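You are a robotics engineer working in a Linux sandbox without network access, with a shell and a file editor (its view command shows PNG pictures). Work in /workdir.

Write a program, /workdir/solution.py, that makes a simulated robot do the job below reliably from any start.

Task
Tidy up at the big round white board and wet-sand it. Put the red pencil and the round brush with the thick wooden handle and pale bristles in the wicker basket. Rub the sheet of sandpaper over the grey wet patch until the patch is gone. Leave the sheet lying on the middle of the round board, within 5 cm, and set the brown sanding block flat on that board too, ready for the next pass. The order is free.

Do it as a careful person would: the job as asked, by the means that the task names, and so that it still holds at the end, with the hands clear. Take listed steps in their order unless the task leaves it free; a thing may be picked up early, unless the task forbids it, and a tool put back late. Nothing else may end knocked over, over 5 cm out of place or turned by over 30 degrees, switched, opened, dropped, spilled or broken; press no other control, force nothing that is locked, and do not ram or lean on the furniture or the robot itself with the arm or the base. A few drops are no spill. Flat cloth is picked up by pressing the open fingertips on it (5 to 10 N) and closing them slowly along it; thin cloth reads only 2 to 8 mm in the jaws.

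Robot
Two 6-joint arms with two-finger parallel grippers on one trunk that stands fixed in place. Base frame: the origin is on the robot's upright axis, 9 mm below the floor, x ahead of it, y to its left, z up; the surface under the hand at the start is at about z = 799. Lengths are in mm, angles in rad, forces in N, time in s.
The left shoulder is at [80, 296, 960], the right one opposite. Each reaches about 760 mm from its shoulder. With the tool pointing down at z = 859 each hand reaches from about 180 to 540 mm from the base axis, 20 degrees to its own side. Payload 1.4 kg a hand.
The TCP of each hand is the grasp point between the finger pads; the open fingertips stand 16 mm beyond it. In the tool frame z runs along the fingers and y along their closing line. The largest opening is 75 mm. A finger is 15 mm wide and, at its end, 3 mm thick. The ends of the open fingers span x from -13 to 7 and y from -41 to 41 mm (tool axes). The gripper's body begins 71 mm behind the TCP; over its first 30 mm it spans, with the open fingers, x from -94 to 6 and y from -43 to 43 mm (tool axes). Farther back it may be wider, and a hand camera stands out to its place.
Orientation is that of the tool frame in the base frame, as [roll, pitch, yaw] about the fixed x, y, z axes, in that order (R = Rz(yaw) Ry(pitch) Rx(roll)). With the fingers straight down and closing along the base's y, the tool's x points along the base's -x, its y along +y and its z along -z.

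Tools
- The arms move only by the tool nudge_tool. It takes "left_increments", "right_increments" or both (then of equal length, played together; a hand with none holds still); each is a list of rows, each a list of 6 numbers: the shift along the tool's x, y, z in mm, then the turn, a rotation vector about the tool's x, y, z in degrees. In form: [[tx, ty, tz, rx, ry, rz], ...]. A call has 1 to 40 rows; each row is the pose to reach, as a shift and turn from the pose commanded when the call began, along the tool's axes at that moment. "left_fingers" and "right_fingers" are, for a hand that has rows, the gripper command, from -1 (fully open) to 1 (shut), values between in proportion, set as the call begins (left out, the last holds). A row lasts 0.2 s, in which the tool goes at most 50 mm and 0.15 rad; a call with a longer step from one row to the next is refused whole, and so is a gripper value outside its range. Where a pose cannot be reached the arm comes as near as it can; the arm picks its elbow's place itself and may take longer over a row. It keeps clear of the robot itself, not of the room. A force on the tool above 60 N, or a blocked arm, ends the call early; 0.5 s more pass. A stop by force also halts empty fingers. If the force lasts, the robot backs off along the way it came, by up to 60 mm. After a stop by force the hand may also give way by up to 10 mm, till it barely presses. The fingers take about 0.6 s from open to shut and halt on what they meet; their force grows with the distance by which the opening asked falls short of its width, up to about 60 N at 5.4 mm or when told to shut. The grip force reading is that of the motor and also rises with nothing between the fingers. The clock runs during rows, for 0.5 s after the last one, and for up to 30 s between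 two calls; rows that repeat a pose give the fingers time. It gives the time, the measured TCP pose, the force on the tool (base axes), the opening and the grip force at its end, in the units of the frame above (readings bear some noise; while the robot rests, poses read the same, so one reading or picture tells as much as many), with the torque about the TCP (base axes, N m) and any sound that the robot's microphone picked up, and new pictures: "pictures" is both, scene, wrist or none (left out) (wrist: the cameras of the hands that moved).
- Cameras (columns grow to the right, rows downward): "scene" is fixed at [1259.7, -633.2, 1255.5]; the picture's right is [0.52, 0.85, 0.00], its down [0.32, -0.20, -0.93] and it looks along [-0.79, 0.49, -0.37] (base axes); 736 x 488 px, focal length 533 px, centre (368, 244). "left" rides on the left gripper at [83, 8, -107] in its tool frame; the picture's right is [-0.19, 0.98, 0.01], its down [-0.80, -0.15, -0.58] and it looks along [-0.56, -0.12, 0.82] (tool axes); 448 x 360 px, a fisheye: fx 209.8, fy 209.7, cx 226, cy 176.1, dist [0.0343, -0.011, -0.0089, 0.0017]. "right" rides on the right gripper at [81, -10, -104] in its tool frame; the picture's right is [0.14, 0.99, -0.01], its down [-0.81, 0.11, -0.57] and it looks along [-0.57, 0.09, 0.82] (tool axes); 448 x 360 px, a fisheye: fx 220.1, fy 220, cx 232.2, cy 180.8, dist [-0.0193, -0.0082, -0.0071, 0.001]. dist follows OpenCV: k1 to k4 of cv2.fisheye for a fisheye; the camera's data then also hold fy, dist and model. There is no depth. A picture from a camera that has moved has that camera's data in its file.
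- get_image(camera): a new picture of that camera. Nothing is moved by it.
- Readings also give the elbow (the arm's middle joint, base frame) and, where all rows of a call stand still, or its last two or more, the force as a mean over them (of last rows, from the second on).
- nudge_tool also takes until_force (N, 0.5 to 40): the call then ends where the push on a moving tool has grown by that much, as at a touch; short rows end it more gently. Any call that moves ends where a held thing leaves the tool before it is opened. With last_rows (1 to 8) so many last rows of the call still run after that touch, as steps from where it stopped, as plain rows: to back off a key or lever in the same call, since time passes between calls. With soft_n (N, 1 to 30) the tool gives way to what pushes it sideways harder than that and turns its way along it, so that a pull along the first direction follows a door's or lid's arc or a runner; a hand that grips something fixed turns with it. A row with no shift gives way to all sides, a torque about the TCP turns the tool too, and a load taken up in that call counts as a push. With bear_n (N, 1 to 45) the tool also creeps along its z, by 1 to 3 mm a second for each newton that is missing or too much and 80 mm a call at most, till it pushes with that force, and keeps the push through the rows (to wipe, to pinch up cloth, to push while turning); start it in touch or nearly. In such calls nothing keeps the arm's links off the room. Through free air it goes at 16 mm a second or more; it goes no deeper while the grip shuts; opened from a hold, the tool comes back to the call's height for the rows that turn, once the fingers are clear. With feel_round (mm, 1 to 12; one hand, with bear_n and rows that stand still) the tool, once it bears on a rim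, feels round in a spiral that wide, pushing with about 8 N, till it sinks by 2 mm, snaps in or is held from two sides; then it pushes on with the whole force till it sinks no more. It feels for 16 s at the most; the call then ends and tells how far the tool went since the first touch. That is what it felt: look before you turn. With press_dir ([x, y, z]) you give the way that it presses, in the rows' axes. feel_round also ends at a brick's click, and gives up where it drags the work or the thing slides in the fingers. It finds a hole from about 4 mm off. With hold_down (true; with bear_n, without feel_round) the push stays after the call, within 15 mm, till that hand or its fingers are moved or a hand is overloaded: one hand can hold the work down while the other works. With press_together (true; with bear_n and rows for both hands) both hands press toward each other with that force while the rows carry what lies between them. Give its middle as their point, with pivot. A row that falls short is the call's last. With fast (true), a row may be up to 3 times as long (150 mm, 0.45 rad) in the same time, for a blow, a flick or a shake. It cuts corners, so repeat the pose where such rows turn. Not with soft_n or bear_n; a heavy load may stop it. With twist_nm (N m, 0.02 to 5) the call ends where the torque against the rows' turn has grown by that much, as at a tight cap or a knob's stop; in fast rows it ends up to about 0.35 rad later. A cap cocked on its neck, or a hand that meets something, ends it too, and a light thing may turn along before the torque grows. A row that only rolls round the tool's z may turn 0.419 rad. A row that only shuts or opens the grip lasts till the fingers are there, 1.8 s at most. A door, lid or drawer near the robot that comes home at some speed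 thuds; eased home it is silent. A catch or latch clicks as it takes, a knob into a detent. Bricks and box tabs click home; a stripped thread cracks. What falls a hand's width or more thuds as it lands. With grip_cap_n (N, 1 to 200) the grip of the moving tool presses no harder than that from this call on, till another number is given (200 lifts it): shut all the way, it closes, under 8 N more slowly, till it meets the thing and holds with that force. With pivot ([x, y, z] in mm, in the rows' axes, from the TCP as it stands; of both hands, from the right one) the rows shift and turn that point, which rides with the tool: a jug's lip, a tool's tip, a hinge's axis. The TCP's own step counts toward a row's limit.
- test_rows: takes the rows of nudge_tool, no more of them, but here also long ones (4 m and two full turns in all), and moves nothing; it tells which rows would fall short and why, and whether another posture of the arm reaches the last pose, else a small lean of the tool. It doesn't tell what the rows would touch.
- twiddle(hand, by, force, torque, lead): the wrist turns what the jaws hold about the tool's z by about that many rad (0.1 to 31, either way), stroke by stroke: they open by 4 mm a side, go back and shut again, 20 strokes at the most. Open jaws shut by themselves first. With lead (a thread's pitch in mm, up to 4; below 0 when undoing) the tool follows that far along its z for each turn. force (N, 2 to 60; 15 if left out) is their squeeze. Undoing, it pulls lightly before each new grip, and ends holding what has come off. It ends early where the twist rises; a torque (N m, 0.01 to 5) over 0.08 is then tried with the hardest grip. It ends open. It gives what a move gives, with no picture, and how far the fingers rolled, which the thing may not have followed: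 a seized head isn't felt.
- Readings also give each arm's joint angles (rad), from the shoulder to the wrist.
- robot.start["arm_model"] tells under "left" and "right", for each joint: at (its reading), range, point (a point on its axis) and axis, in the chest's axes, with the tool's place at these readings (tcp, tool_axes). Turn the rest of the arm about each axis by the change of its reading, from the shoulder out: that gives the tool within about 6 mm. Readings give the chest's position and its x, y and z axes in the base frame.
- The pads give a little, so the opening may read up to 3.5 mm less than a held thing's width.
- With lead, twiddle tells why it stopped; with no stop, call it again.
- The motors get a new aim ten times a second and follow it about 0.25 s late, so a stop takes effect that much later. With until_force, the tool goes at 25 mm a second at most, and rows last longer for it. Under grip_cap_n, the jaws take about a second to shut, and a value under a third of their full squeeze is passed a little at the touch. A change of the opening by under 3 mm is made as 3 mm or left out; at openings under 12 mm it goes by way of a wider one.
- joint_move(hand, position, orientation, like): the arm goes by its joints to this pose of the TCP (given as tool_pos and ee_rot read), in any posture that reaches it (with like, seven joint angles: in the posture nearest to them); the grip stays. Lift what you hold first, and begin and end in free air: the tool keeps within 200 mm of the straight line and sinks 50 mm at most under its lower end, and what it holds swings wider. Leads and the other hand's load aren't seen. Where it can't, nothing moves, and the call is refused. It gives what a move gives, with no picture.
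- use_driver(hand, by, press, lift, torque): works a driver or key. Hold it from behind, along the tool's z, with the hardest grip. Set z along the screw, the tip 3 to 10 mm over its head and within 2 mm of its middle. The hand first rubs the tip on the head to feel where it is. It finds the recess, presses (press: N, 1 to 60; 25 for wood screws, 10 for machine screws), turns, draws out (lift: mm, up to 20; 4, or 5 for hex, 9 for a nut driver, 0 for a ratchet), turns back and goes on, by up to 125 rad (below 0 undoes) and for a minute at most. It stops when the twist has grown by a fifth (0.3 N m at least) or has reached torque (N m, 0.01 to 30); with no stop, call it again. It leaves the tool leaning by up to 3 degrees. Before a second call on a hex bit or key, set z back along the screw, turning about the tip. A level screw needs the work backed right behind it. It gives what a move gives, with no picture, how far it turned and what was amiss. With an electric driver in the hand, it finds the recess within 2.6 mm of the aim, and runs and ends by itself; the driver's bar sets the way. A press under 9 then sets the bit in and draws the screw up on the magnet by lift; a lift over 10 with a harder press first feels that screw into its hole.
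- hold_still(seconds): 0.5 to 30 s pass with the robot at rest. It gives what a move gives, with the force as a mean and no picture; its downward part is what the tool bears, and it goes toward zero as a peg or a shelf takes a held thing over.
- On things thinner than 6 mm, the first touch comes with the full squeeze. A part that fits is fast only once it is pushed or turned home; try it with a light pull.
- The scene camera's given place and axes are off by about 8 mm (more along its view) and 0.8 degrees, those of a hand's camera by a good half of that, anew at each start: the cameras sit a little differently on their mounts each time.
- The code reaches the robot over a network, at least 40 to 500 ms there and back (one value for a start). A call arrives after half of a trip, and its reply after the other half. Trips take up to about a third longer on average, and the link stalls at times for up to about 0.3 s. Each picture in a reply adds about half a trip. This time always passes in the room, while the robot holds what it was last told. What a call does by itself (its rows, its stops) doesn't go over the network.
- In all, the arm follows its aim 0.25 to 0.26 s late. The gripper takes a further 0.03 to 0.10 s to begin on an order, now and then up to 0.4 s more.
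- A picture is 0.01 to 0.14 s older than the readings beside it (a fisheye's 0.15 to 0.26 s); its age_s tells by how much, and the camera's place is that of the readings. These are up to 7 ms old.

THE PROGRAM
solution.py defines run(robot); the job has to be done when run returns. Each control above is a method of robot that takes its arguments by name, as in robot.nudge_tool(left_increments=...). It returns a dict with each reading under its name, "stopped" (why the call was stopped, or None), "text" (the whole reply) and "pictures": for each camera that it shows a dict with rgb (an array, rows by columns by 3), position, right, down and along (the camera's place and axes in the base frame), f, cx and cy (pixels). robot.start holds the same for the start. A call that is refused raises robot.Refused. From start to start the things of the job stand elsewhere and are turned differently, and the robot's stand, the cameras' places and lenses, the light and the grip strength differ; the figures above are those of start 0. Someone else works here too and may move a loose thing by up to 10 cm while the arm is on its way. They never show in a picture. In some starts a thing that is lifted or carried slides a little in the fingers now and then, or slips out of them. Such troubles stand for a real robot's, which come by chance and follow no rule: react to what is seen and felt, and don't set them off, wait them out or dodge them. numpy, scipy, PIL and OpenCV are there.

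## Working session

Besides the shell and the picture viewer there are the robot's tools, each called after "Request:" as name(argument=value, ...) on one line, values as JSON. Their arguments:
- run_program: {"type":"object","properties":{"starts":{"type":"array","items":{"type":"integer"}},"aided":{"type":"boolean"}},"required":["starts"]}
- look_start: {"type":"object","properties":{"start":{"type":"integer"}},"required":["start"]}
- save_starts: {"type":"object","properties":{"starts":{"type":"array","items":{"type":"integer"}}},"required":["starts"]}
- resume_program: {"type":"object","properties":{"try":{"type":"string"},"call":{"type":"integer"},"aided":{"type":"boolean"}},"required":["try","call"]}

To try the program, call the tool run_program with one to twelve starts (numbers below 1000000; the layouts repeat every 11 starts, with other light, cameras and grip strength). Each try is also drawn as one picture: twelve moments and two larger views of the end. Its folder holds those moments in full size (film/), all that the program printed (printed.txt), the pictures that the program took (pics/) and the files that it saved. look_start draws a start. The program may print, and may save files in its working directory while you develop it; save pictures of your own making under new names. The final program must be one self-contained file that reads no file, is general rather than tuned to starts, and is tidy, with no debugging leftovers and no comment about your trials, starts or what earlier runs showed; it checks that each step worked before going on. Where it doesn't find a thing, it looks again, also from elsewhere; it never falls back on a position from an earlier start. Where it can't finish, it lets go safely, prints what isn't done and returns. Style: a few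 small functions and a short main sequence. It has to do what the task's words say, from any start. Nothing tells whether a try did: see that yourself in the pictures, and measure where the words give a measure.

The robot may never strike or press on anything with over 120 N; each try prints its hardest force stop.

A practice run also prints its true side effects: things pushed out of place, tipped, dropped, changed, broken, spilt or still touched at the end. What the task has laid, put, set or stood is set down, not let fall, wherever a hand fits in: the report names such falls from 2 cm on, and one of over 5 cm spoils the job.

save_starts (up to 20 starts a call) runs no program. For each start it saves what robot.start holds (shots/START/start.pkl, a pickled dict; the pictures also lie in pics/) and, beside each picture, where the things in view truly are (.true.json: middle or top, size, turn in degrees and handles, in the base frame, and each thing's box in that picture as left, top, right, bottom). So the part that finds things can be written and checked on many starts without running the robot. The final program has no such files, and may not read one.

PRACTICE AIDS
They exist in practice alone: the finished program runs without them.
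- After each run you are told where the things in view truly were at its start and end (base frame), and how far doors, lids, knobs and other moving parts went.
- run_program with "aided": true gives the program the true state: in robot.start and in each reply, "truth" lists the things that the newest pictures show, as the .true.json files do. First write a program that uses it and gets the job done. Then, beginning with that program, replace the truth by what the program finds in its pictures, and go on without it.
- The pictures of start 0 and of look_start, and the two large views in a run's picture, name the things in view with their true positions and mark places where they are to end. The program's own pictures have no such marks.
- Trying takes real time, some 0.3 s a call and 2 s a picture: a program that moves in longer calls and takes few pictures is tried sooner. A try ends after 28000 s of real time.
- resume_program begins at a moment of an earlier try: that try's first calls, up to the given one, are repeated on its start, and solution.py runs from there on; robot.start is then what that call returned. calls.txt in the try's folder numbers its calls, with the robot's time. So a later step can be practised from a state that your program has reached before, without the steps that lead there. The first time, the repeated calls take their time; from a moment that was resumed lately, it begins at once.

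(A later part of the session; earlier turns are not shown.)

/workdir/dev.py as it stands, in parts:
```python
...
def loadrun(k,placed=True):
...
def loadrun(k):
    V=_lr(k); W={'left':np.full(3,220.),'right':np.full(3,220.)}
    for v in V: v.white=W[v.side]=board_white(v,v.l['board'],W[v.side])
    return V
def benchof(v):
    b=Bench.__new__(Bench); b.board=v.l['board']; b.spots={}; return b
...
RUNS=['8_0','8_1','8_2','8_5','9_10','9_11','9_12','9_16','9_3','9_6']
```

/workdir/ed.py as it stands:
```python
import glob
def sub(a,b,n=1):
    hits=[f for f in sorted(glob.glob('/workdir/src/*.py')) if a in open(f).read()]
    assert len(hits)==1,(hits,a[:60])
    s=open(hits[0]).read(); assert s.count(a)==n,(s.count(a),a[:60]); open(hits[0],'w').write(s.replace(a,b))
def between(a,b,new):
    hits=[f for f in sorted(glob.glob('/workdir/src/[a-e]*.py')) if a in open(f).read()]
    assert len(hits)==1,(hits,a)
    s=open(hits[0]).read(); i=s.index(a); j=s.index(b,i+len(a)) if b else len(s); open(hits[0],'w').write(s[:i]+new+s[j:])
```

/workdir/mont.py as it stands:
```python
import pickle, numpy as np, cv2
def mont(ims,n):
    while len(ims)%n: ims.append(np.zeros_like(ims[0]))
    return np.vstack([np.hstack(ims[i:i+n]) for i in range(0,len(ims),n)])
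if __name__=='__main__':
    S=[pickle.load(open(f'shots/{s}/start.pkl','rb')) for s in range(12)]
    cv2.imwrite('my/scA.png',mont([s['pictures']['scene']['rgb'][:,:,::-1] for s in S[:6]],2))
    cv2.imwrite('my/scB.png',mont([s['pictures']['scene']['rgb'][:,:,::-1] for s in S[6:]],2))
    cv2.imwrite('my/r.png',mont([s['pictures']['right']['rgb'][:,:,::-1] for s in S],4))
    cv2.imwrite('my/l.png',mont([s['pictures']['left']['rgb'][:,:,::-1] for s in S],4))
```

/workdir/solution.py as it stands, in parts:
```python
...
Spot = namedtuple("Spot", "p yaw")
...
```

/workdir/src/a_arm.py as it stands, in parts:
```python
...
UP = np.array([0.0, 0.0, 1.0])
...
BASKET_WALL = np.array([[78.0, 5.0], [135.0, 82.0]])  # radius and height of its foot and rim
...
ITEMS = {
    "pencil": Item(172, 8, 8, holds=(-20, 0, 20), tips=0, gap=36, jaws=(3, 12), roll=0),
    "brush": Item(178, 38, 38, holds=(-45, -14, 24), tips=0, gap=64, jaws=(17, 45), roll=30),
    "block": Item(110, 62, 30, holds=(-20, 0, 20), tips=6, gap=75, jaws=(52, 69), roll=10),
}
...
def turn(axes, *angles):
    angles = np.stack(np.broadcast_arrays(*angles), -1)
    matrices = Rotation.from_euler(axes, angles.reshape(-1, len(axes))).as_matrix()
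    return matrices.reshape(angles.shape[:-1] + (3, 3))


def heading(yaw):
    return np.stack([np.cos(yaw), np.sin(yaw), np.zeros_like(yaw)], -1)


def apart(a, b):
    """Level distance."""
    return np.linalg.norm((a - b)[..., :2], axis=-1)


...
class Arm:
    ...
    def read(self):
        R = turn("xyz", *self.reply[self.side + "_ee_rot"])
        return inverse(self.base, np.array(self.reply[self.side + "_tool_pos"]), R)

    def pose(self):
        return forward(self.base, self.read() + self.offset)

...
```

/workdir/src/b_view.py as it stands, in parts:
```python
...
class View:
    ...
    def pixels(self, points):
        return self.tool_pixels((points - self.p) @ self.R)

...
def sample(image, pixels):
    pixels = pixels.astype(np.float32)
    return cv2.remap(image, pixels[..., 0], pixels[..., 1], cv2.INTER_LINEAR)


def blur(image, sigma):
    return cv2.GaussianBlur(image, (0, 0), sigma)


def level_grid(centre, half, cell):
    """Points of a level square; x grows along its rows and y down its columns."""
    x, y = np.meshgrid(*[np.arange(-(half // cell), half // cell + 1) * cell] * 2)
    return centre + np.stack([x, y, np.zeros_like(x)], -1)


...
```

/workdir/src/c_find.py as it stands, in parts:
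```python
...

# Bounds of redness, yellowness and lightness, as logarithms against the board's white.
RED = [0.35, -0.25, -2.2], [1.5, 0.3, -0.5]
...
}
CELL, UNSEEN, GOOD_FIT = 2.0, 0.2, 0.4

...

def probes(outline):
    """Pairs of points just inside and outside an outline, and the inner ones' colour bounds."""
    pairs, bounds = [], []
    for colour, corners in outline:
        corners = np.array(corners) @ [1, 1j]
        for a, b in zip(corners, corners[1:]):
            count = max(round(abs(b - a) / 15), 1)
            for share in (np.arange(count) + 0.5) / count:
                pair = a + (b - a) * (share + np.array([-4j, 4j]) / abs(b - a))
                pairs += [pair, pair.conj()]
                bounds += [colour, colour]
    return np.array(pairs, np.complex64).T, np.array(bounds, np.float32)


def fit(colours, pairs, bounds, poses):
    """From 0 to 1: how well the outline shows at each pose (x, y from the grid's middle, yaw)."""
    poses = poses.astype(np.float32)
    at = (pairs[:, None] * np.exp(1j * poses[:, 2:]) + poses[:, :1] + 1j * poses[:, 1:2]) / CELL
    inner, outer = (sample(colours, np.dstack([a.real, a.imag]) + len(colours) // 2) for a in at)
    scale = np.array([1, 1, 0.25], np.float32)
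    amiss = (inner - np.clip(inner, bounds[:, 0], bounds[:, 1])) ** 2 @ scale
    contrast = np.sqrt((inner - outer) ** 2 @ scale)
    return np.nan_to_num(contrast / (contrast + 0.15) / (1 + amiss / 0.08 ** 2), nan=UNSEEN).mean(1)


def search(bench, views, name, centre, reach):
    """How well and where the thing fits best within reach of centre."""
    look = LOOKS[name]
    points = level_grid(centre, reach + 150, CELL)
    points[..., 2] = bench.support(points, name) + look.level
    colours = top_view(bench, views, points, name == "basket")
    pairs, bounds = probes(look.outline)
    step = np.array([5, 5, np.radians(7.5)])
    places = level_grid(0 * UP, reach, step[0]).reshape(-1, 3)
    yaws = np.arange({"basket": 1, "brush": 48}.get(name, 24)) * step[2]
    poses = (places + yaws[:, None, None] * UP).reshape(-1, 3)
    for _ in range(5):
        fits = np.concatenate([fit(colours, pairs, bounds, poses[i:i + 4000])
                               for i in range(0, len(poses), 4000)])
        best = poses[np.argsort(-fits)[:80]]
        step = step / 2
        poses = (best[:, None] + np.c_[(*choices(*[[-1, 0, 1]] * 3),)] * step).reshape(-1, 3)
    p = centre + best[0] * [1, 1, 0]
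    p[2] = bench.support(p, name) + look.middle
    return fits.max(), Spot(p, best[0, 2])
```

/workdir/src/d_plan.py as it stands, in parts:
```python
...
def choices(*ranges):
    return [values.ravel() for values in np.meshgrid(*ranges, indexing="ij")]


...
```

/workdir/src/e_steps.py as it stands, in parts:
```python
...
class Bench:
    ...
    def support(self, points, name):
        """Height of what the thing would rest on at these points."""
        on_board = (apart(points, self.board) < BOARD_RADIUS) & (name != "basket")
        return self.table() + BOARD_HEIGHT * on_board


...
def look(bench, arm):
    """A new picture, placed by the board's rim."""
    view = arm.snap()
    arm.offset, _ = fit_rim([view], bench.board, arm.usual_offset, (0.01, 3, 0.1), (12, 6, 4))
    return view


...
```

View /workdir/my/a.png

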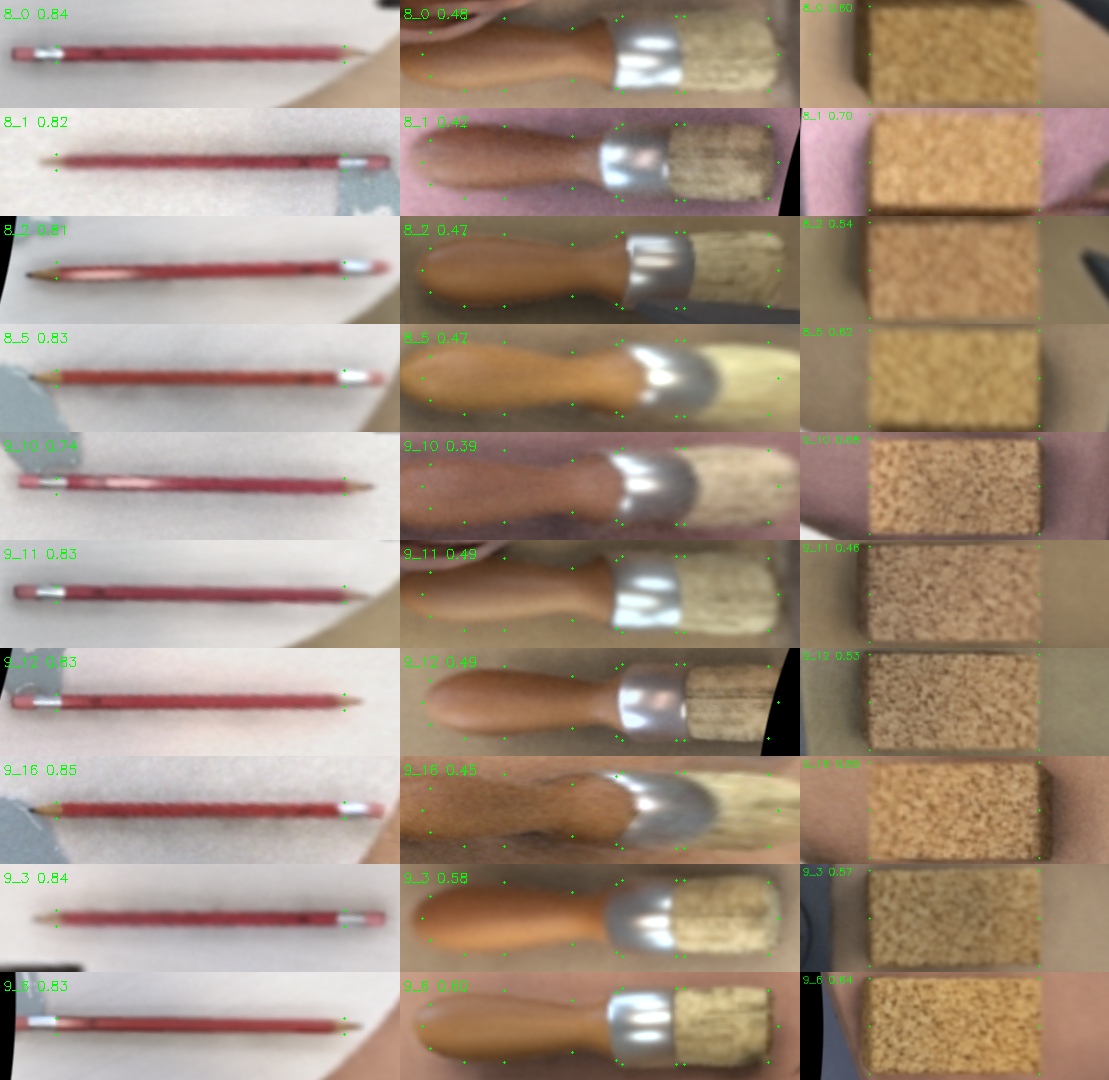

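```bash
cd /workdir && python3 - <<'E'
from ed import *
between('RED = [','CELL, UNSEEN','''RED = [0.45, -0.25, -1.8], [1.2, 0.25, -0.6]
WOOD = [0.25, 0.1, -1.5], [0.6, 0.65, -0.45]
STEEL = [-0.1, -0.1, -1.4], [0.09, 0.1, 0.2]
BRISTLE = [0.02, 0.14, -1.1], [0.2, 0.42, -0.1]
CORK = [0.15, 0.22, -0.85], [0.3, 0.56, -0.22]
PAPER = [0.03, 0.12, -0.6], [0.22, 0.45, -0.08]
WICKER = [0.15, 0.05, -2.2], [0.55, 0.5, -0.8]

# How each thing looks from above. level: height of its outline over the support; middle: height
# of its middle; outline: one half of it, as runs of a colour along corners (length, width).
Look = namedtuple("Look", "level middle outline")
LOOKS = {
    "basket": Look(84, 45, [(WICKER, 143 * heading(np.linspace(np.pi, 0, 41))[:, :2])]),
    "pencil": Look(4, 4, [(RED, [(-78, 4), (0, 4)]), (RED, [(0, 4), (78, 4)])]),
    "brush": Look(19, 19, [(WOOD, [(-89, 0), (-84, 10), (-66, 16), (-45, 16)]),
                           (WOOD, [(-45, 16), (-12, 12), (6, 16)]),
                           (STEEL, [(11, 19), (37, 19)]),
                           (BRISTLE, [(44, 19), (86, 18), (89, 0)])]),
    "block": Look(30, 15, [(CORK, [(-55, 0), (-55, 31), (0, 31)]), (CORK, [(0, 31), (55, 31), (55, 0)])]),
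    "sheet": Look(0, 0, [(PAPER, [(-70, 0), (-70, 57), (0, 57)]), (PAPER, [(0, 57), (70, 57), (70, 0)])]),
}
''')
between('def probes(','def search(','''def probes(outline):
    """Pairs of points just inside and outside an outline, as complex numbers; the inner ones'
    colour bounds; and a matrix that takes the mean over each run."""
    pairs, bounds, runs = [], [], []
    for run, (colour, corners) in enumerate(outline):
        corners = np.array(corners) @ [1, 1j]
        for a, b in zip(corners, corners[1:]):
            count = max(round(abs(b - a) / 12), 1)
            for share in (np.arange(count) + 0.5) / count:
                pair = a + (b - a) * (share + np.array([-4j, 4j]) / abs(b - a))
                pairs += [pair, pair.conj()]
                bounds += [colour, colour]
                runs += [2 * run, 2 * run + 1]
    member = np.eye(2 * len(outline), dtype=np.float32)[runs]
    return np.array(pairs, np.complex64).T, np.array(bounds, np.float32), member / member.sum(0)


def fit(colours, poses, pairs, bounds, by_run):
    """From 0 to 1: how well the outline shows at each pose (x, y from the grid's middle, yaw)."""
    poses = poses.astype(np.float32)
    at = (pairs[:, None] * np.exp(1j * poses[:, 2:]) + poses[:, :1] + 1j * poses[:, 1:2]) / CELL
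    inner, outer = (sample(colours, np.dstack([a.real, a.imag]) + len(colours) // 2) for a in at)
    scale = np.array([1, 1, 0.25], np.float32)
    amiss = (inner - np.clip(inner, bounds[:, 0], bounds[:, 1])) ** 2 @ scale
    contrast = np.sqrt((inner - outer) ** 2 @ scale)
    match = np.nan_to_num(contrast / (contrast + 0.12) / (1 + amiss / 0.05 ** 2), nan=UNSEEN)
    return np.exp(np.log(match @ by_run + 1e-3).mean(1))


''')
sub("    pairs, bounds = probes(look.outline)\n","    template = probes(look.outline)\n")
sub("fit(colours, pairs, bounds, poses[i:i + 4000])","fit(colours, poses[i:i + 4000], *template)")
E
cat > t5.py <<'E'
exec(open('dev.py').read())
from multiprocessing import Pool
cv2.setNumThreads(1)
_tv=top_view; HIDE=[]
def top_view(b,v,pts,*a):
    c=_tv(b,v,pts,*a)
    for n,s in HIDE:
        o=np.concatenate([np.array(c_,float) for _,c_ in LOOKS[n].outline]).max(0)+12
        c[(abs((pts-s.p)@turn('Z',s.yaw))[...,:2]<o).all(-1)]=np.nan
    return c
def both(b,vs,n,c,r,T):
    HIDE.clear(); f,s=search(b,vs,n,c,r); HIDE.append((n,s)); g,s2=search(b,vs,n,c,r); HIDE.clear()
    d=(s.p-T[0])@turn('Z',T[1]); a=((np.degrees(s.yaw-T[1])+90*(n!='sheet'))%(360 if n=='brush' else 180))-90
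    return s,f"{n[:3]} {f*100:.0f}/{g*100:.0f} ({d[0]:.0f},{d[1]:.0f},{a*(n!='basket'):.0f})"
def job(k):
    V=loadrun(k); b=benchof(V[0]); out=[]; n0=sum('sweep' in v.tag and 'survey' in v.tag for v in V); T=V[n0].l['spots']
    for n in LOOKS:
        b.spots[n],t=both(b,V[:n0],n,b.board+[0,150,0],450,T[n]); out.append(t)
    out.append('\n    ')
    for v,w in zip(V[n0:],V[n0+1:]):
        S=w.l['spots']
        if 'home_in' in v.tag or 'pick/look' in v.tag: n=min([n for n in ITEMS if n in v.l['spots']],key=lambda n:apart(v.p,v.l['spots'][n][0])); S={**v.l['spots'],**S}
        elif 'set_down' in v.tag and apart(v.p,b.board)>230: n='basket'
        elif 'set_down' in v.tag or 'press_on' in v.tag: n='sheet'
        else: continue
        out.append(both(b,[v],n,S[n][0],130,S[n])[1])
    return k+' '+' '.join(out)
for r in Pool(2).map(job,sys.argv[1:] or RUNS): print(r)
E
time python3 t5.py
```

```text
8_0 bas 65/21 (3,2,0) pen 49/38 (-19,-478,45) bru 45/31 (-2,4,8) blo 62/33 (0,-1,1) she 68/34 (1,-1,9) 
     pen 79/25 (4,0,-0) pen 61/25 (34,-0,-0) pen 48/32 (0,-1,-0) bas 54/29 (20,-6,0) bru 57/29 (11,7,1)
8_1 bas 66/21 (3,-1,0) pen 30/26 (1,-448,38) bru 42/23 (-3,-1,0) blo 75/35 (1,-3,-1) she 61/20 (1,-2,-2) 
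     pen 78/20 (2,0,-1) pen 70/26 (2,1,-1) pen 43/30 (-31,1,-1) bas 46/23 (6,-7,0) bru 60/23 (-3,-1,0) bru 51/24 (-5,-2,-0)
8_2 bas 62/22 (-1,5,0) pen 56/47 (20,-1,-1) bru 46/30 (2,-4,-4) blo 61/27 (1,-1,0) she 70/27 (0,0,7) 
     pen 66/20 (-4,2,-0) pen 81/20 (6,2,-1) pen 80/24 (8,2,-1) bas 48/31 (53,6,0) bru 49/26 (6,6,1)
8_5 bas 58/21 (7,-4,0) pen 51/21 (260,371,11) bru 46/27 (14,-5,-3) blo 65/33 (1,-0,0) she 69/28 (2,-1,0) 
     pen 78/20 (10,0,-0) pen 80/20 (10,1,0) pen 80/23 (6,1,0) bas 56/25 (17,-1,0) bru 53/24 (18,-3,-2)
9_10 bas 59/22 (-16,7,-0) pen 72/45 (0,1,0) bru 36/29 (11,-6,-1) blo 69/27 (1,1,1) she 65/21 (-1,-1,-1) 
     pen 64/20 (14,1,0) pen 56/30 (-7,0,-0) pen 48/38 (-10,-1,-1) bas 55/30 (1,26,-0) bru 53/24 (24,8,-0) bru 51/25 (36,11,-1) bru 49/24 (23,6,0) bru 53/25 (34,12,1) bru 50/23 (21,6,2) bru 52/25 (34,11,0) she 65/20 (-1,-1,-1) she 59/20 (1,-2,-2) blo 73/20 (3,-0,1) blo 72/20 (-0,-3,0) blo 37/20 (1,-6,1) she 70/28 (3,2,22)
9_11 bas 64/22 (4,0,0) pen 37/21 (-18,-482,48) bru 39/28 (-2,4,9) blo 57/31 (0,-1,1) she 68/42 (2,-1,10) 
     pen 79/25 (5,0,-0) pen 78/29 (2,-1,-0) pen 38/27 (2,-1,-0) bas 55/28 (12,3,0) bru 56/29 (9,6,2) bru 54/30 (12,10,1) bru 56/29 (10,5,2) bru 53/30 (11,9,2) bru 42/27 (16,2,22) bas 48/25 (10,-8,0) she 67/26 (1,-1,9) she 62/30 (2,-1,9) blo 52/28 (0,-4,1) blo 47/31 (-1,-5,-0) blo 36/32 (-3,-6,-2) she 73/20 (2,5,21)
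9_12 bas 63/21 (1,0,-0) pen 47/37 (-22,1,1) bru 35/26 (-8,-1,-0) blo 61/22 (-1,-3,-1) she 64/35 (1,-2,-1) 
     pen 79/20 (4,0,-1) pen 63/20 (-7,2,-1) pen 38/20 (-48,2,-1) bas 46/24 (31,-11,-0) bru 50/26 (-9,-2,-1) bru 41/26 (-4,-1,-1) bru 30/25 (-7,-14,16) bas 44/23 (2,-9,0) she 58/23 (2,2,-2) she 57/20 (4,2,-1) blo 58/20 (-3,-5,-1) blo 57/21 (-3,-7,-1) blo 39/20 (-5,-5,-3) she 60/23 (3,-0,45)
9_16 bas 62/20 (5,-4,0) pen 70/54 (-0,-1,-0) bru 47/32 (11,-8,-2) blo 63/36 (0,-1,0) she 68/32 (2,-1,0) 
     pen 80/20 (10,0,-0) pen 82/20 (10,1,-0) pen 80/25 (11,0,-0) bas 57/23 (0,6,0) bru 53/26 (26,-2,-2) bru 53/29 (33,-0,1) bru 36/29 (-117,-10,190) bas 51/27 (5,4,0) she 69/30 (2,1,1) she 61/30 (2,0,0) blo 64/27 (1,-2,-1) blo 61/29 (3,-1,1) blo 48/30 (3,-2,-3) she 74/23 (2,4,27)
9_3 bas 65/20 (-1,-3,-0) pen 68/49 (5,2,0) bru 48/29 (-0,5,6) blo 60/26 (-1,1,0) she 69/29 (1,-0,4) 
     pen 79/20 (1,1,0) pen 79/25 (13,1,-0) pen 77/25 (19,1,1) bas 52/23 (6,-4,-0) bru 61/23 (-1,4,0) bru 58/25 (-4,3,-0) bru 43/25 (-2,3,3) bas 49/29 (12,17,-0) she 67/25 (1,-0,3) she 60/29 (1,-1,3) blo 62/23 (1,4,0) blo 62/25 (-1,3,1) blo 35/25 (-1,4,-1) she 74/28 (0,5,23)
9_6 bas 64/23 (1,-6,-0) pen 53/46 (-167,-428,22) bru 50/31 (7,-10,-5) blo 67/29 (-0,2,-0) she 71/37 (0,0,5) 
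     pen 76/24 (17,1,-1) pen 59/20 (-35,0,-2) pen 57/29 (2,-1,0) bas 48/25 (22,19,-0) bru 62/24 (-0,-2,-2) bru 54/25 (6,-4,2) bru 48/25 (-1,-9,7) bas 51/25 (-5,6,0) she 72/26 (0,0,5) she 65/28 (1,-0,4) blo 69/20 (-1,4,0) blo 68/24 (1,4,1) blo 41/24 (3,5,-4) she 73/24 (3,3,12)
real	3m19.521s
user	6m2.835s
sys	0m2.332s
```

```bash
cd /workdir && python3 - <<'E'
from ed import *
sub("RED = [0.45, -0.25, -1.8], [1.2, 0.25, -0.6]","RED = [0.3, -0.18, -1.6], [1.1, 0.22, -0.5]")
between('CELL, UNSEEN','def probes(','''CELL = 2.0


def top_view(bench, views, points, of_basket=False):
    """Redness, yellowness and lightness at a grid of points; NaN where no view shows them.
    What the basket hides is left out, or else the gaps in its weave are filled."""
    total, weights = 0, 0
    for view in views:
        clear, at, rays = view.clear.copy(), view.pixels(points), view.eye - points
        if "basket" in bench.spots and not of_basket:
            foot, round_it = bench.spots["basket"].p - UP * 45, heading(np.linspace(0, 6.3, 40))
            wall = np.concatenate([foot + round_it * (r + 10) + UP * (z + 4) for r, z in BASKET_WALL])
            cv2.fillConvexPoly(clear, cv2.convexHull(view.pixels(wall).astype(np.int32)), 0)
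        weight = sample(clear, at) * (rays[..., 2] / np.linalg.norm(rays, axis=-1)) ** 12
        total = total + weight[..., None] * sample(view.rgb / view.white, at)
        weights = weights + weight
    mosaic = blur(total, 0.6) / (blur(weights, 0.6)[..., None] + 1e-12)
    if of_basket:
        mosaic = ndimage.grey_opening(mosaic, (9, 9, 1))
    red, green, blue = np.log(mosaic + 0.02).T
    colours = np.array([red - green, green - blue, green], np.float32).T
    return np.where(weights[..., None] > 1e-7, colours, np.float32(np.nan))


''')
between('def fit(colours',None,'''def fit(colours, poses, unseen, pairs, bounds, by_run):
    """From 0 to 1: how well the outline shows at each pose (x, y from the grid's middle, yaw).
    unseen: what a hidden part counts at each pose."""
    poses = poses.astype(np.float32)
    at = (pairs[:, None] * np.exp(1j * poses[:, 2:]) + poses[:, :1] + 1j * poses[:, 1:2]) / CELL
    inner, outer = (sample(colours, np.dstack([a.real, a.imag]) + len(colours) // 2) for a in at)
    scale = np.array([1, 1, 0.25], np.float32)
    amiss = (inner - np.clip(inner, bounds[:, 0], bounds[:, 1])) ** 2 @ scale
    contrast = np.sqrt((inner - outer) ** 2 @ scale)
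    match = contrast / (contrast + 0.12) / (1 + amiss / 0.05 ** 2)
    match = np.where(np.isnan(match), unseen[:, None].astype(np.float32), match)
    return np.exp(np.log(match @ by_run + 1e-3).mean(1))


def search(bench, views, name, centre, reach, expected_yaw=None):
    """How well and where the thing fits best within reach of centre. If it is expected at
    centre, its hidden parts have the benefit of the doubt there."""
    look = LOOKS[name]
    points = level_grid(centre, reach + 150, CELL)
    points[..., 2] = bench.support(points, name) + look.level
    colours, template = top_view(bench, views, points, name == "basket"), probes(look.outline)
    step = np.array([5, 5, np.radians(7.5)])
    yaws = np.arange({"basket": 1, "brush": 48}.get(name, 24)) * step[2]
    poses = (level_grid(0 * UP, reach, step[0]) + yaws[:, None, None, None] * UP).reshape(-1, 3)
    for _ in range(5):
        unseen = np.full(len(poses), 0.2)
        if expected_yaw is not None:
            stray = np.hypot(apart(poses, 0), 60 * np.sin(poses[:, 2] - expected_yaw))
            unseen += 0.3 * np.exp(-(stray / 30) ** 4)
        fits = np.concatenate([fit(colours, poses[i:i + 1000], unseen[i:i + 1000], *template)
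                               for i in range(0, len(poses), 1000)])
        best, step = poses[np.argsort(-fits)[:120]], step / 2
        poses = (best[:, None] + np.c_[(*choices(*[[-1, 0, 1]] * 3),)] * step).reshape(-1, 3)
    p, yaw = centre + best[0] * [1, 1, 0], best[0, 2]
    p[2] = bench.support(p, name) + look.middle
    if name == "brush":  # seen aslant, the colours on its round back seem shifted along it
        slants = [(view.eye - p) / (view.eye - p)[2] for view in views]
        p += 13 * heading(yaw) * (min(slants, key=np.linalg.norm) @ heading(yaw))
    return fits.max(), Spot(p, yaw)


''')
sub("WICKER = [0.15, 0.05, -2.2], [0.55, 0.5, -0.8]","WICKER = [0.12, 0.03, -2.6], [0.6, 0.5, -0.9]")
s=open('t5.py').read()
s=s.replace("f,s=search(b,vs,n,c,r); HIDE.append((n,s)); g,s2=search(b,vs,n,c,r); HIDE.clear()","f,s=search(b,vs,n,c,r,(T[1]+1.57*(n=='sheet'))*(n!='basket') if r<200 else None); HIDE.append((n,s)); g,s2=search(b,vs,n,c,r) if r>200 else (0,s); HIDE.clear()")
s=s.replace('''{a*(n!='basket'):.0f})"''','''{a*(n!='basket'):.0f})".replace('/0','')+(str((s2.p-b.board)[:2].astype(int)) if g>.33 else '')''').replace(" or 'pick/look' in v.tag","")
open('t5.py','w').write(s)
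E
time python3 t5.py
```

```text
8_0 bas 69/21 (2,1,0) pen 70/51 (-10,1,-0)[  69 -277] bru 47/32 (-7,3,8) blo 64/31 (0,-1,1) she 69/33 (2,-1,9) 
     pen 80 (15,0,-0) pen 68 (23,-0,1) bas 61 (-2,1,0) bru 57 (7,7,1)
8_1 bas 69/20 (4,-2,-0) pen 66/54 (-8,1,0)[-118  328] bru 42/25 (8,-1,0) blo 76/37 (1,-3,-1)[-147    9] she 62/20 (1,-2,-2) 
     pen 78 (4,0,-1) pen 78 (2,1,-1) bas 60 (11,6,-0) bru 60 (3,-1,0) bru 51 (5,-2,-1)
8_2 bas 65/26 (6,8,0) pen 76/45 (7,-0,-1)[  58 -279] bru 50/31 (-8,-3,-2) blo 63/29 (0,-1,1) she 71/27 (0,0,7) 
     pen 77 (-5,2,-0) pen 85 (0,2,-0) bas 56 (7,-4,0) bru 60 (3,6,1)
8_5 bas 59/21 (4,-6,0) pen 67/48 (-3,-1,-0)[  26 -290] bru 45/28 (0,-5,-4) blo 67/33 (1,-0,0) she 70/28 (2,-1,0) 
     pen 79 (10,0,-0) pen 81 (10,1,0) bas 64 (-2,9,0) bru 53 (4,-3,-2)
9_10 bas 67/21 (-16,5,-0) pen 78/53 (2,1,0)[ 95 451] bru 38/28 (3,-6,-0) blo 71/27 (1,1,1) she 65/21 (-1,-1,-1) 
     pen 73 (10,1,-1) pen 69 (-13,1,-1) bas 57 (-3,5,-0) bru 53 (13,8,-0) bru 51 (20,11,-1) bru 49 (12,6,0) bru 53 (19,12,1) bru 50 (10,6,2) bru 52 (19,11,0) she 66 (0,-1,-1) she 64 (1,-2,-2) blo 73 (3,-0,1) blo 72 (-0,-3,0) she 70 (3,2,22)
9_11 bas 68/22 (3,-1,0) pen 65/42 (-8,1,-0)[  68 -280] bru 40/29 (-7,3,9) blo 59/32 (0,-1,1) she 68/41 (2,-1,10)[224 602] 
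     pen 79 (17,0,-0) pen 79 (26,-1,0) bas 55 (1,-2,0) bru 56 (5,6,2) bru 54 (6,10,1) bru 56 (6,5,2) bru 53 (5,9,2) bas 58 (7,-3,0) she 69 (1,-1,9) she 67 (2,-1,9) blo 52 (0,-4,1) blo 47 (-1,-5,-0) she 74 (2,5,21)
9_12 bas 66/20 (6,-3,0) pen 72/46 (-10,2,1)[  67 -300] bru 36/28 (4,-1,-0) blo 62/26 (-1,-3,-1) she 65/35 (1,-2,-1)[-186  250] 
     pen 79 (16,1,-1) pen 67 (-1,2,-2) bas 60 (13,6,-0) bru 52 (-2,-1,-0) bru 44 (3,-1,-1) bas 59 (11,6,0) she 66 (2,2,-2) she 63 (4,2,-1) blo 58 (-3,-5,-1) blo 57 (-3,-7,-1) she 60 (3,-0,45)
9_16 bas 63/20 (3,-5,0) pen 77/50 (7,-1,-0)[  25 -292] bru 47/33 (1,-8,-2) blo 65/35 (0,-1,0)[ 84 313] she 68/33 (2,-1,0) 
     pen 81 (8,0,-0) pen 83 (8,1,-1) bas 61 (2,11,0) bru 53 (9,-1,-2) bru 53 (11,-1,1) bas 60 (3,4,0) she 69 (1,0,0) she 66 (2,0,0) blo 64 (1,-2,-1) blo 61 (2,-1,-1) she 74 (2,4,27)
9_3 bas 68/20 (2,1,-0) pen 75/51 (2,2,0)[  37 -286] bru 48/27 (5,5,6) blo 61/31 (-1,1,0) she 69/30 (1,-0,4) 
     pen 80 (13,1,0) pen 79 (14,0,1) bas 61 (9,-2,-0) bru 61 (5,4,0) bru 58 (5,3,-0) bas 56 (-5,2,-0) she 69 (1,-0,3) she 67 (1,-1,3) blo 62 (1,4,0) blo 62 (-1,3,1) she 74 (0,5,23)
9_6 bas 67/25 (4,1,-0) pen 71/51 (-10,2,0)[  44 -269] bru 46/32 (12,-10,-2) blo 68/33 (-0,2,0) she 72/34 (0,0,5)[329 604] 
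     pen 79 (12,1,-1) pen 67 (-24,1,0) bas 58 (-4,9,-0) bru 62 (3,-2,-2) bru 58 (9,-3,1) bas 58 (-5,6,0) she 72 (0,0,5) she 70 (1,0,4) blo 69 (-1,4,0) blo 68 (1,4,1) she 75 (2,3,13)
real	3m53.656s
user	6m26.147s
sys	0m2.733s
```

```bash
cd /workdir && python3 - <<'E'
from ed import *
between('RED = [','# How each thing looks','''RED = [0.3, 0.11, -1.6], [1.1, 0.65, -0.5]
WOOD = [0.25, 0.26, -1.5], [0.6, 0.85, -0.45]
STEEL = [-0.1, -0.13, -1.4], [0.09, 0.13, 0.2]
BRISTLE = [0.02, 0.18, -1.1], [0.2, 0.5, -0.1]
CORK = [0.15, 0.31, -0.85], [0.3, 0.68, -0.22]
PAPER = [0.03, 0.2, -0.6], [0.22, 0.5, -0.08]
WICKER = [0.12, 0.12, -2.6], [0.6, 0.8, -0.9]

''')
sub("[red - green, green - blue, green]","[red - green, (red + green) / 2 - blue, green]")
E
cat > t7.py <<'E'
exec(open('t5.py').read().split('def both')[0])
def job(k):
    V=loadrun(k); b=benchof(V[0]); n0=sum('sweep' in v.tag and 'survey' in v.tag for v in V); V=V[:n0]; row=[]; txt=k
    b.spots['basket']=search(b,V,'basket',b.board+[0,150,0],450)[1]
    for n in sys.argv[1].split(','):
        HIDE.clear()
        for i in range(2):
            f,s=search(b,V,n,b.board+[0,150,0],450); HIDE.append((n,s))
            pts=s.p+level_grid(0*UP,105,.8)[75:-75]@turn('Z',-s.yaw); pts[...,2]=b.support(pts,n)+LOOKS[n].level
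            c=np.nan_to_num(_tv(b,V,pts),nan=-9); g=c[...,2]; r=g+c[...,0]; im=(np.exp(np.dstack([(r+g)/2-c[...,1],g,r]))*230).clip(0,255).astype('uint8')
            cv2.putText(im,f"{k} {f:.2f} {(s.p-b.board)[:2].astype(int)}",(3,12),0,.42,(0,255,0),1); row.append(im)
    return np.hstack(row)
cv2.imwrite('my/a.png',np.vstack(Pool(2).map(job,sys.argv[2:] or RUNS)))
E
time python3 t7.py pencil,brush
```

```text
real	2m7.147s
user	3m28.194s
sys	0m1.766s
```

View /workdir/my/a.png

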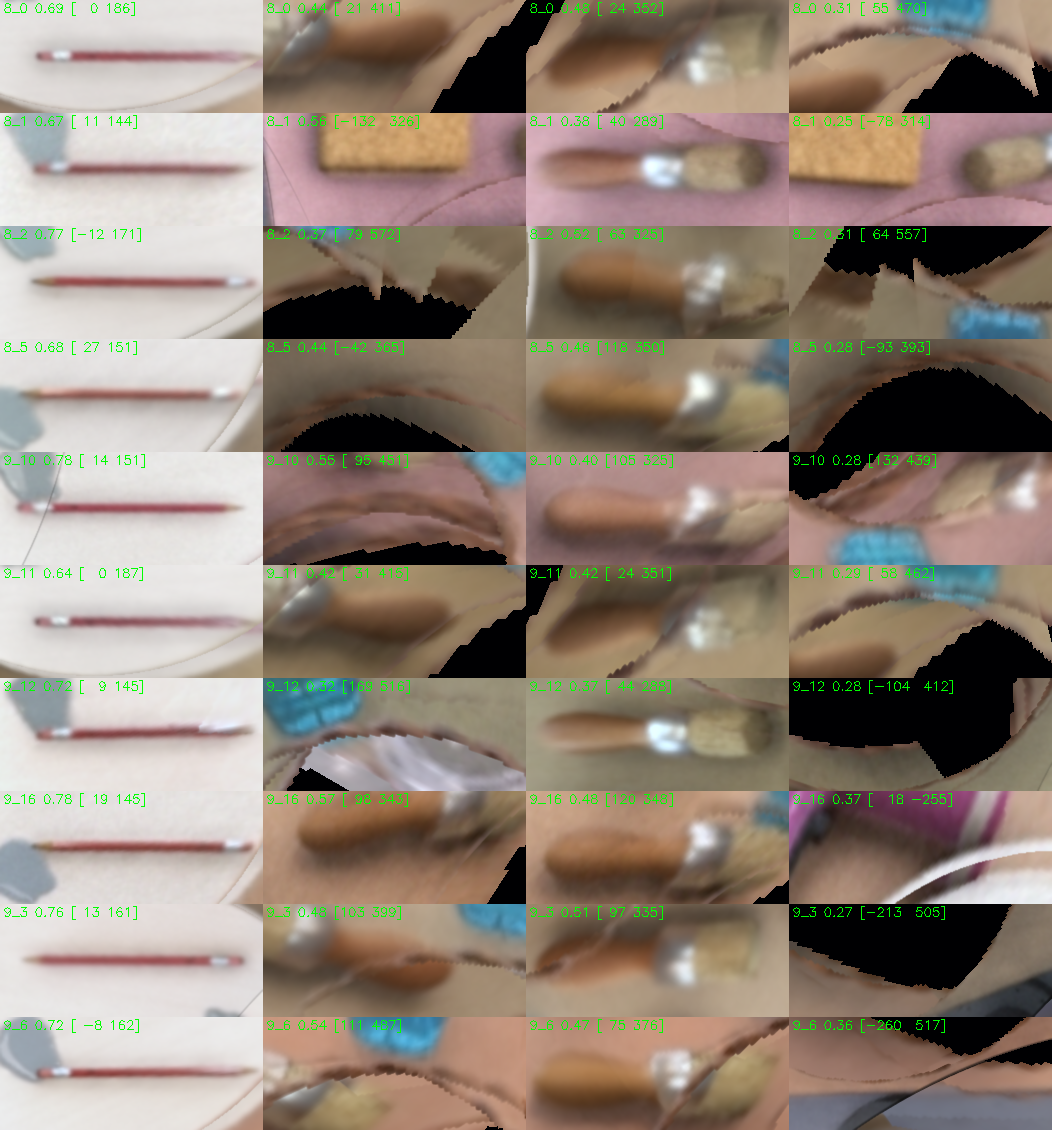

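```bash
cd /workdir && python3 - <<'E'
from ed import *
between('# Bounds of redness','CELL = 2.0','''# Lowest and highest hue (degrees), strength and lightness, against the board's white.
RED = [12, 0.38, -1.7], [39, 1.3, -0.5]
WOOD = [40, 0.38, -1.5], [68, 1.1, -0.42]
STEEL = [-180, 0.0, -1.4], [180, 0.13, 0.2]
BRISTLE = [58, 0.18, -1.2], [86, 0.52, -0.1]
CORK = [56, 0.35, -0.85], [74, 0.72, -0.22]
PAPER = [55, 0.2, -0.6], [85, 0.55, -0.08]
WICKER = [25, 0.18, -2.6], [68, 1.0, -0.9]

# How each thing looks from above. level: height of its outline over the support; middle: height
# of its middle; inset: how far from the outline colours are compared; least: the poorest fit
# that counts; outline: one half of it, as runs of a colour along corners (length, width).
Look = namedtuple("Look", "level middle inset least outline")
LOOKS = {
    "basket": Look(86, 45, 5, 0.40, [(WICKER, 143 * heading(np.linspace(np.pi, 0, 41))[:, :2])]),
    "pencil": Look(4, 4, 4, 0.50, [(RED, [(-78, 4), (0, 4)]), (RED, [(0, 4), (78, 4)])]),
    "brush": Look(19, 19, 6, 0.38, [(WOOD, [(-89, 0), (-84, 10), (-66, 16), (-45, 16)]),
                                    (WOOD, [(-45, 16), (-12, 12), (6, 16)]),
                                    (STEEL, [(11, 19), (37, 19)]),
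                                    (BRISTLE, [(44, 19), (86, 18), (89, 0)])]),
    "block": Look(30, 15, 4, 0.40, [(CORK, [(-55, 0), (-55, 31), (0, 31)]),
                                    (CORK, [(0, 31), (55, 31), (55, 0)])]),
    "sheet": Look(0, 0, 5, 0.45, [(PAPER, [(-70, 0), (-70, 57), (0, 57)]),
                                  (PAPER, [(0, 57), (70, 57), (70, 0)])]),
}
''')
sub("(r + 10) + UP * (z + 4)","(r + 13) + UP * (z + 12)")
between('def probes(','def search(','''def likeness(colours, bounds):
    """From 0 to 1: how nearly the colours lie within these bounds."""
    redness, yellowness, lightness = np.moveaxis(colours, -1, 0)
    strength = np.hypot(redness, yellowness)
    shades = np.dstack([np.degrees(np.arctan2(yellowness, redness)), strength, lightness])
    amiss = (shades - np.clip(shades, *bounds)) * [1, 1, 0.5]
    amiss[..., 0] = np.radians(amiss[..., 0]) * strength
    return (1 / (1 + (amiss ** 2).sum(-1) / 0.04 ** 2)).astype(np.float32)


def probes(corners, inset):
    """Points just inside and just outside a run of an outline, as complex numbers."""
    corners, pairs = np.array(corners) @ [1, 1j], []
    for a, b in zip(corners, corners[1:]):
        count = max(round(abs(b - a) / 12), 1)
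        for share in (np.arange(count) + 0.5) / count:
            pairs.append(a + (b - a) * (share + np.array([-1j, 1j]) * inset / abs(b - a)))
    return np.array(pairs, np.complex64).T


def fit(colours, runs, poses, unseen):
    """From 0 to 1: how well all runs show at each pose (x, y from the grid's middle, yaw).
    unseen: what a hidden part counts at each pose."""
    x, y, yaw = poses.astype(np.float32).T[..., None]
    product = 1
    for alike, pairs in runs:
        at = (pairs[:, None] * np.exp(1j * yaw) + x + 1j * y) / CELL
        inner, outer = np.stack([at.real, at.imag], -1) + len(colours) // 2
        contrast = np.sqrt((sample(colours, inner) - sample(colours, outer)) ** 2 @ CONTRAST)
        match = sample(alike, inner) * contrast / (contrast + 0.12)
        product = product * np.where(np.isnan(match), unseen[:, None], match).mean(1)
    return product ** (1 / len(runs))


''')
sub("CELL = 2.0\n","CELL = 2.0\nCONTRAST = np.array([1, 1, 0.25], np.float32)  # weights of redness, yellowness and lightness\n")
sub('''    colours, template = top_view(bench, views, points, name == "basket"), probes(look.outline)
''','''    colours, runs = top_view(bench, views, points, name == "basket"), []
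    for bounds, corners in look.outline:
        alike, pairs = likeness(colours, bounds), probes(corners, look.inset)
        runs += [(alike, pairs), (alike, pairs.conj())]
''')
sub('''fit(colours, poses[i:i + 1000], unseen[i:i + 1000], *template)
                               for i in range(0, len(poses), 1000)])''','''fit(colours, runs, poses[i:i + 4000], unseen[i:i + 4000])
                               for i in range(0, len(poses), 4000)])''')
E
time python3 t5.py
```

```text
8_0 bas 74/22 (2,-0,0) pen 61/20 (-10,1,-0) bru 55/31 (-5,6,7) blo 65/30 (0,-1,1) she 73/35 (1,-1,9)[-79 278] 
     pen 80 (4,0,-0) pen 64 (8,-0,-0) bas 64 (-2,-1,0) bru 64 (6,7,1)
8_1 bas 76/20 (4,-1,-0) pen 50/32 (-9,1,0) bru 46/27 (11,-2,1) blo 75/36 (1,-3,-1)[-146    9] she 67/20 (1,-2,-2) 
     pen 78 (4,0,-1) pen 77 (4,0,-0) bas 63 (13,-8,-0) bru 63 (2,-2,2) bru 50 (8,-3,3)
8_2 bas 72/24 (6,8,0) pen 77/34 (8,-0,-1)[  57 -284] bru 59/33 (-9,-4,-3)[ 69 558] blo 64/32 (0,-1,1) she 74/29 (0,0,7) 
     pen 77 (-3,2,-0) pen 81 (4,3,-1) bas 57 (4,-6,0) bru 65 (1,6,-1)
8_5 bas 63/20 (4,-5,-0) pen 66/40 (-2,-1,0)[  19 -298] bru 59/30 (3,-7,-2) blo 68/29 (1,-0,0) she 74/31 (3,-0,0) 
     pen 80 (10,0,-0) pen 81 (10,1,0) bas 67 (-1,10,0) bru 62 (4,-3,-2)
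9_10 bas 73/21 (-16,5,-0) pen 78/40 (2,1,0)[100 478] bru 53/29 (5,-7,-2) blo 70/20 (1,1,1) she 70/20 (-1,-1,-1) 
     pen 67 (10,1,-1) pen 64 (-8,-0,-1) bas 62 (-3,3,-0) bru 61 (15,9,-0) bru 60 (17,11,-2) bru 60 (11,5,1) bru 60 (20,13,-1) bru 58 (8,6,-2) bru 60 (20,12,-0) she 70 (0,-1,-0) she 67 (-0,-2,-2) blo 72 (3,-0,1) blo 72 (-0,-3,0) she 73 (2,2,22)
9_11 bas 73/21 (3,-1,0) pen 54/21 (-10,2,-0) bru 50/31 (-13,5,6) blo 59/33 (-0,-1,2) she 73/43 (1,-2,9)[224 604] 
     pen 79 (5,0,-0) pen 78 (4,-0,-1) bas 61 (0,-0,0) bru 64 (5,4,6) bru 60 (6,9,1) bru 63 (6,6,2) bru 60 (6,9,2) bas 62 (6,-3,0) she 72 (1,-1,9) she 70 (1,-2,8) blo 53 (0,-4,1) blo 48 (-4,-6,3) she 76 (2,4,21)
9_12 bas 74/20 (5,-2,-0) pen 65/32 (-9,2,0) bru 47/29 (12,-2,4) blo 64/26 (-1,-3,-1) she 71/33 (1,-2,-2)[-184  250] 
     pen 79 (16,1,-1) pen 64 (-5,1,-1) bas 61 (10,1,-0) bru 65 (-3,-2,1) bru 53 (8,-2,4) bas 62 (7,-1,-0) she 69 (2,1,-1) she 67 (4,1,-2) blo 61 (-3,-5,-1) blo 60 (-3,-6,0) she 60 (2,0,43)
9_16 bas 68/20 (2,-3,0) pen 77/44 (8,-1,-0)[  15 -300] bru 57/40 (2,-7,-3)[  16 -255] blo 64/32 (0,-1,0) she 72/35 (2,-1,1)[-194  261] 
     pen 81 (10,0,-0) pen 82 (5,1,-0) bas 67 (2,12,0) bru 61 (7,-1,-4) bru 60 (13,-0,-0) bas 65 (3,1,0) she 73 (2,1,1) she 69 (2,-0,1) blo 63 (2,-3,-0) blo 61 (2,-1,-1) she 77 (2,4,27)
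9_3 bas 74/21 (2,-1,-0) pen 76/20 (1,2,1) bru 59/31 (7,6,6) blo 62/27 (-1,2,1) she 74/31 (1,-0,4) 
     pen 80 (1,1,0) pen 79 (14,2,-1) bas 65 (6,6,-0) bru 66 (4,5,1) bru 64 (4,3,0) bas 61 (1,-4,-0) she 73 (1,0,3) she 69 (1,-1,3) blo 64 (1,5,1) blo 63 (-1,5,1) she 78 (-1,5,23)
9_6 bas 73/25 (3,-1,0) pen 65/44 (-9,2,-0)[  43 -284] bru 59/32 (9,-8,-8) blo 67/29 (-1,2,1) she 76/26 (0,0,5) 
     pen 79 (16,1,-1) pen 65 (-26,0,-1) bas 61 (-9,-1,-0) bru 69 (6,-3,-3) bru 61 (5,-2,-5) bas 64 (2,-3,-0) she 76 (-0,0,5) she 73 (0,-0,4) blo 67 (-1,4,1) blo 66 (-0,4,1) she 77 (3,2,14)
real	5m42.643s
user	9m14.135s
sys	0m3.918s
```

```bash
cd /workdir && python3 - <<'E'
from ed import *
sub("RED = [12, 0.38, -1.7], [39, 1.3, -0.5]","RED = [5, 0.33, -1.7], [40, 1.3, -0.45]")
sub("CONTRAST = np.array([1, 1, 0.25], np.float32)  # weights of redness, yellowness and lightness\n","")
between('def fit(colours',None,'''def contrast(name, step):
    """How much a step in colour speaks for the thing's edge."""
    if name == "pencil":
        return np.maximum(step[..., 0], 0)
    return np.sqrt(step ** 2 @ np.array([1, 1, 0.25], np.float32))


def fit(name, colours, runs, poses, unseen):
    """From 0 to 1: how well all runs show at each pose (x, y from the grid's middle, yaw).
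    unseen: what a hidden part counts at each pose."""
    x, y, yaw, unseen = np.c_[poses, unseen].astype(np.float32).T[..., None]
    turned, product = np.exp(1j * yaw), 1
    for alike, pairs in runs:
        at = (pairs[:, None] * turned + (x + 1j * y)) * np.float32(1 / CELL)
        inner, outer = np.stack([at.real, at.imag], -1) + len(colours) // 2
        edge = contrast(name, sample(colours, inner) - sample(colours, outer))
        match = sample(alike, inner) * edge / (edge + 0.12)
        product = product * np.where(np.isnan(match), unseen, match).mean(1)
    return product ** (1 / len(runs))


def search(bench, views, name, centre, reach, expected_yaw=None):
    """How well and where the thing fits best within reach of centre. If it is expected at
    centre, its hidden parts have the benefit of the doubt there."""
    look, runs = LOOKS[name], []
    points = level_grid(centre, reach + 150, CELL)
    points[..., 2] = bench.support(points, name) + look.level
    colours = top_view(bench, views, points, name == "basket")
    for bounds, corners in look.outline:
        alike, pairs = likeness(colours, bounds), probes(corners, look.inset)
        runs += [(alike, pairs), (alike, pairs.conj())]
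    step = np.array([5, 5, np.radians(7.5)])
    places = level_grid(0 * UP, reach, step[0])
    near_colour = ndimage.maximum_filter(np.nan_to_num(runs[0][0]), 15)
    hopeful = sample(near_colour, places / CELL + len(colours) // 2) > 0.5
    places = places[hopeful & (apart(places, 0) < reach) | (apart(places, 0) < 30)]
    yaws = np.arange({"basket": 1, "brush": 48}.get(name, 24)) * step[2]
    poses = (places + yaws[:, None, None] * UP).reshape(-1, 3)
    for _ in range(5):
        unseen = np.full(len(poses), 0.15)
        if expected_yaw is not None:
            stray = np.hypot(apart(poses, 0), 60 * np.sin(poses[:, 2] - expected_yaw))
            unseen += 0.3 * np.exp(-(stray / 30) ** 4)
        fits = np.concatenate([fit(name, colours, runs, poses[i:i + 4000], unseen[i:i + 4000])
                               for i in range(0, len(poses), 4000)])
        best, step = poses[np.argsort(-fits)[:120]], step / 2
        poses = (best[:, None] + np.c_[(*choices(*[[-1, 0, 1]] * 3),)] * step).reshape(-1, 3)
    p, yaw = centre + best[0] * [1, 1, 0], best[0, 2]
    p[2] = bench.support(p, name) + look.middle
    if name == "brush":  # seen aslant, the colours on its round back seem shifted along it
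        slants = [(view.eye - p) / (view.eye - p)[2] for view in views]
        p += 13 * heading(yaw) * (min(slants, key=np.linalg.norm) @ heading(yaw))
    return fits.max(), Spot(p, yaw)


''')
E
cat > t6.py <<'E'
exec(open('dev.py').read())
np.set_printoptions(precision=2)
ims=[]
for k in RUNS[4:]:
    V=loadrun(k); b=benchof(V[0]); row=[]; P=V[7].l['spots']['patch'][0]
    S=[v for v in V if v.tag.startswith('sand')]
    for vs in ([V[:7]]+[[v] for v in S[:1]+S[2:]]+[[V[-1]]]):
        pts=level_grid(P,100,1); c=np.nan_to_num(top_view(b,vs,pts),nan=-9); g=c[...,2]; r=g+c[...,0]; im=(np.exp(np.dstack([(r+g)/2-c[...,1],g,r]))*230).clip(0,255).astype('uint8')
        cv2.putText(im,f"{k} {vs[0].n} t{vs[0].l['reply']['t']:.0f}",(3,12),0,.42,(0,155,0),1); row.append(im)
        if len(row)<3: print(k,np.median(c[90:110,90:110],(0,1)),end=' ')
    print(); ims.append(np.hstack(row))
cv2.imwrite('my/a.png',np.vstack(ims))
E
python3 t6.py
```

```text
9_10 [-0.08 -0.06 -0.34] 9_10 [-0.08 -0.07 -0.33] 
9_11 [-0.11 -0.09 -0.34] 9_11 [-0.11 -0.08 -0.35] 
9_12 [-0.09 -0.09 -0.4 ] 9_12 [-9. -9. -9.] 
9_16 [-0.08 -0.11 -0.37] 9_16 [-0.08 -0.1  -0.36] 
9_3 [-0.07 -0.08 -0.34] 9_3 [-0.11 -0.1  -0.35] 
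9_6 [-0.07 -0.1  -0.33] 9_6 [-0.07 -0.1  -0.3 ] 
```

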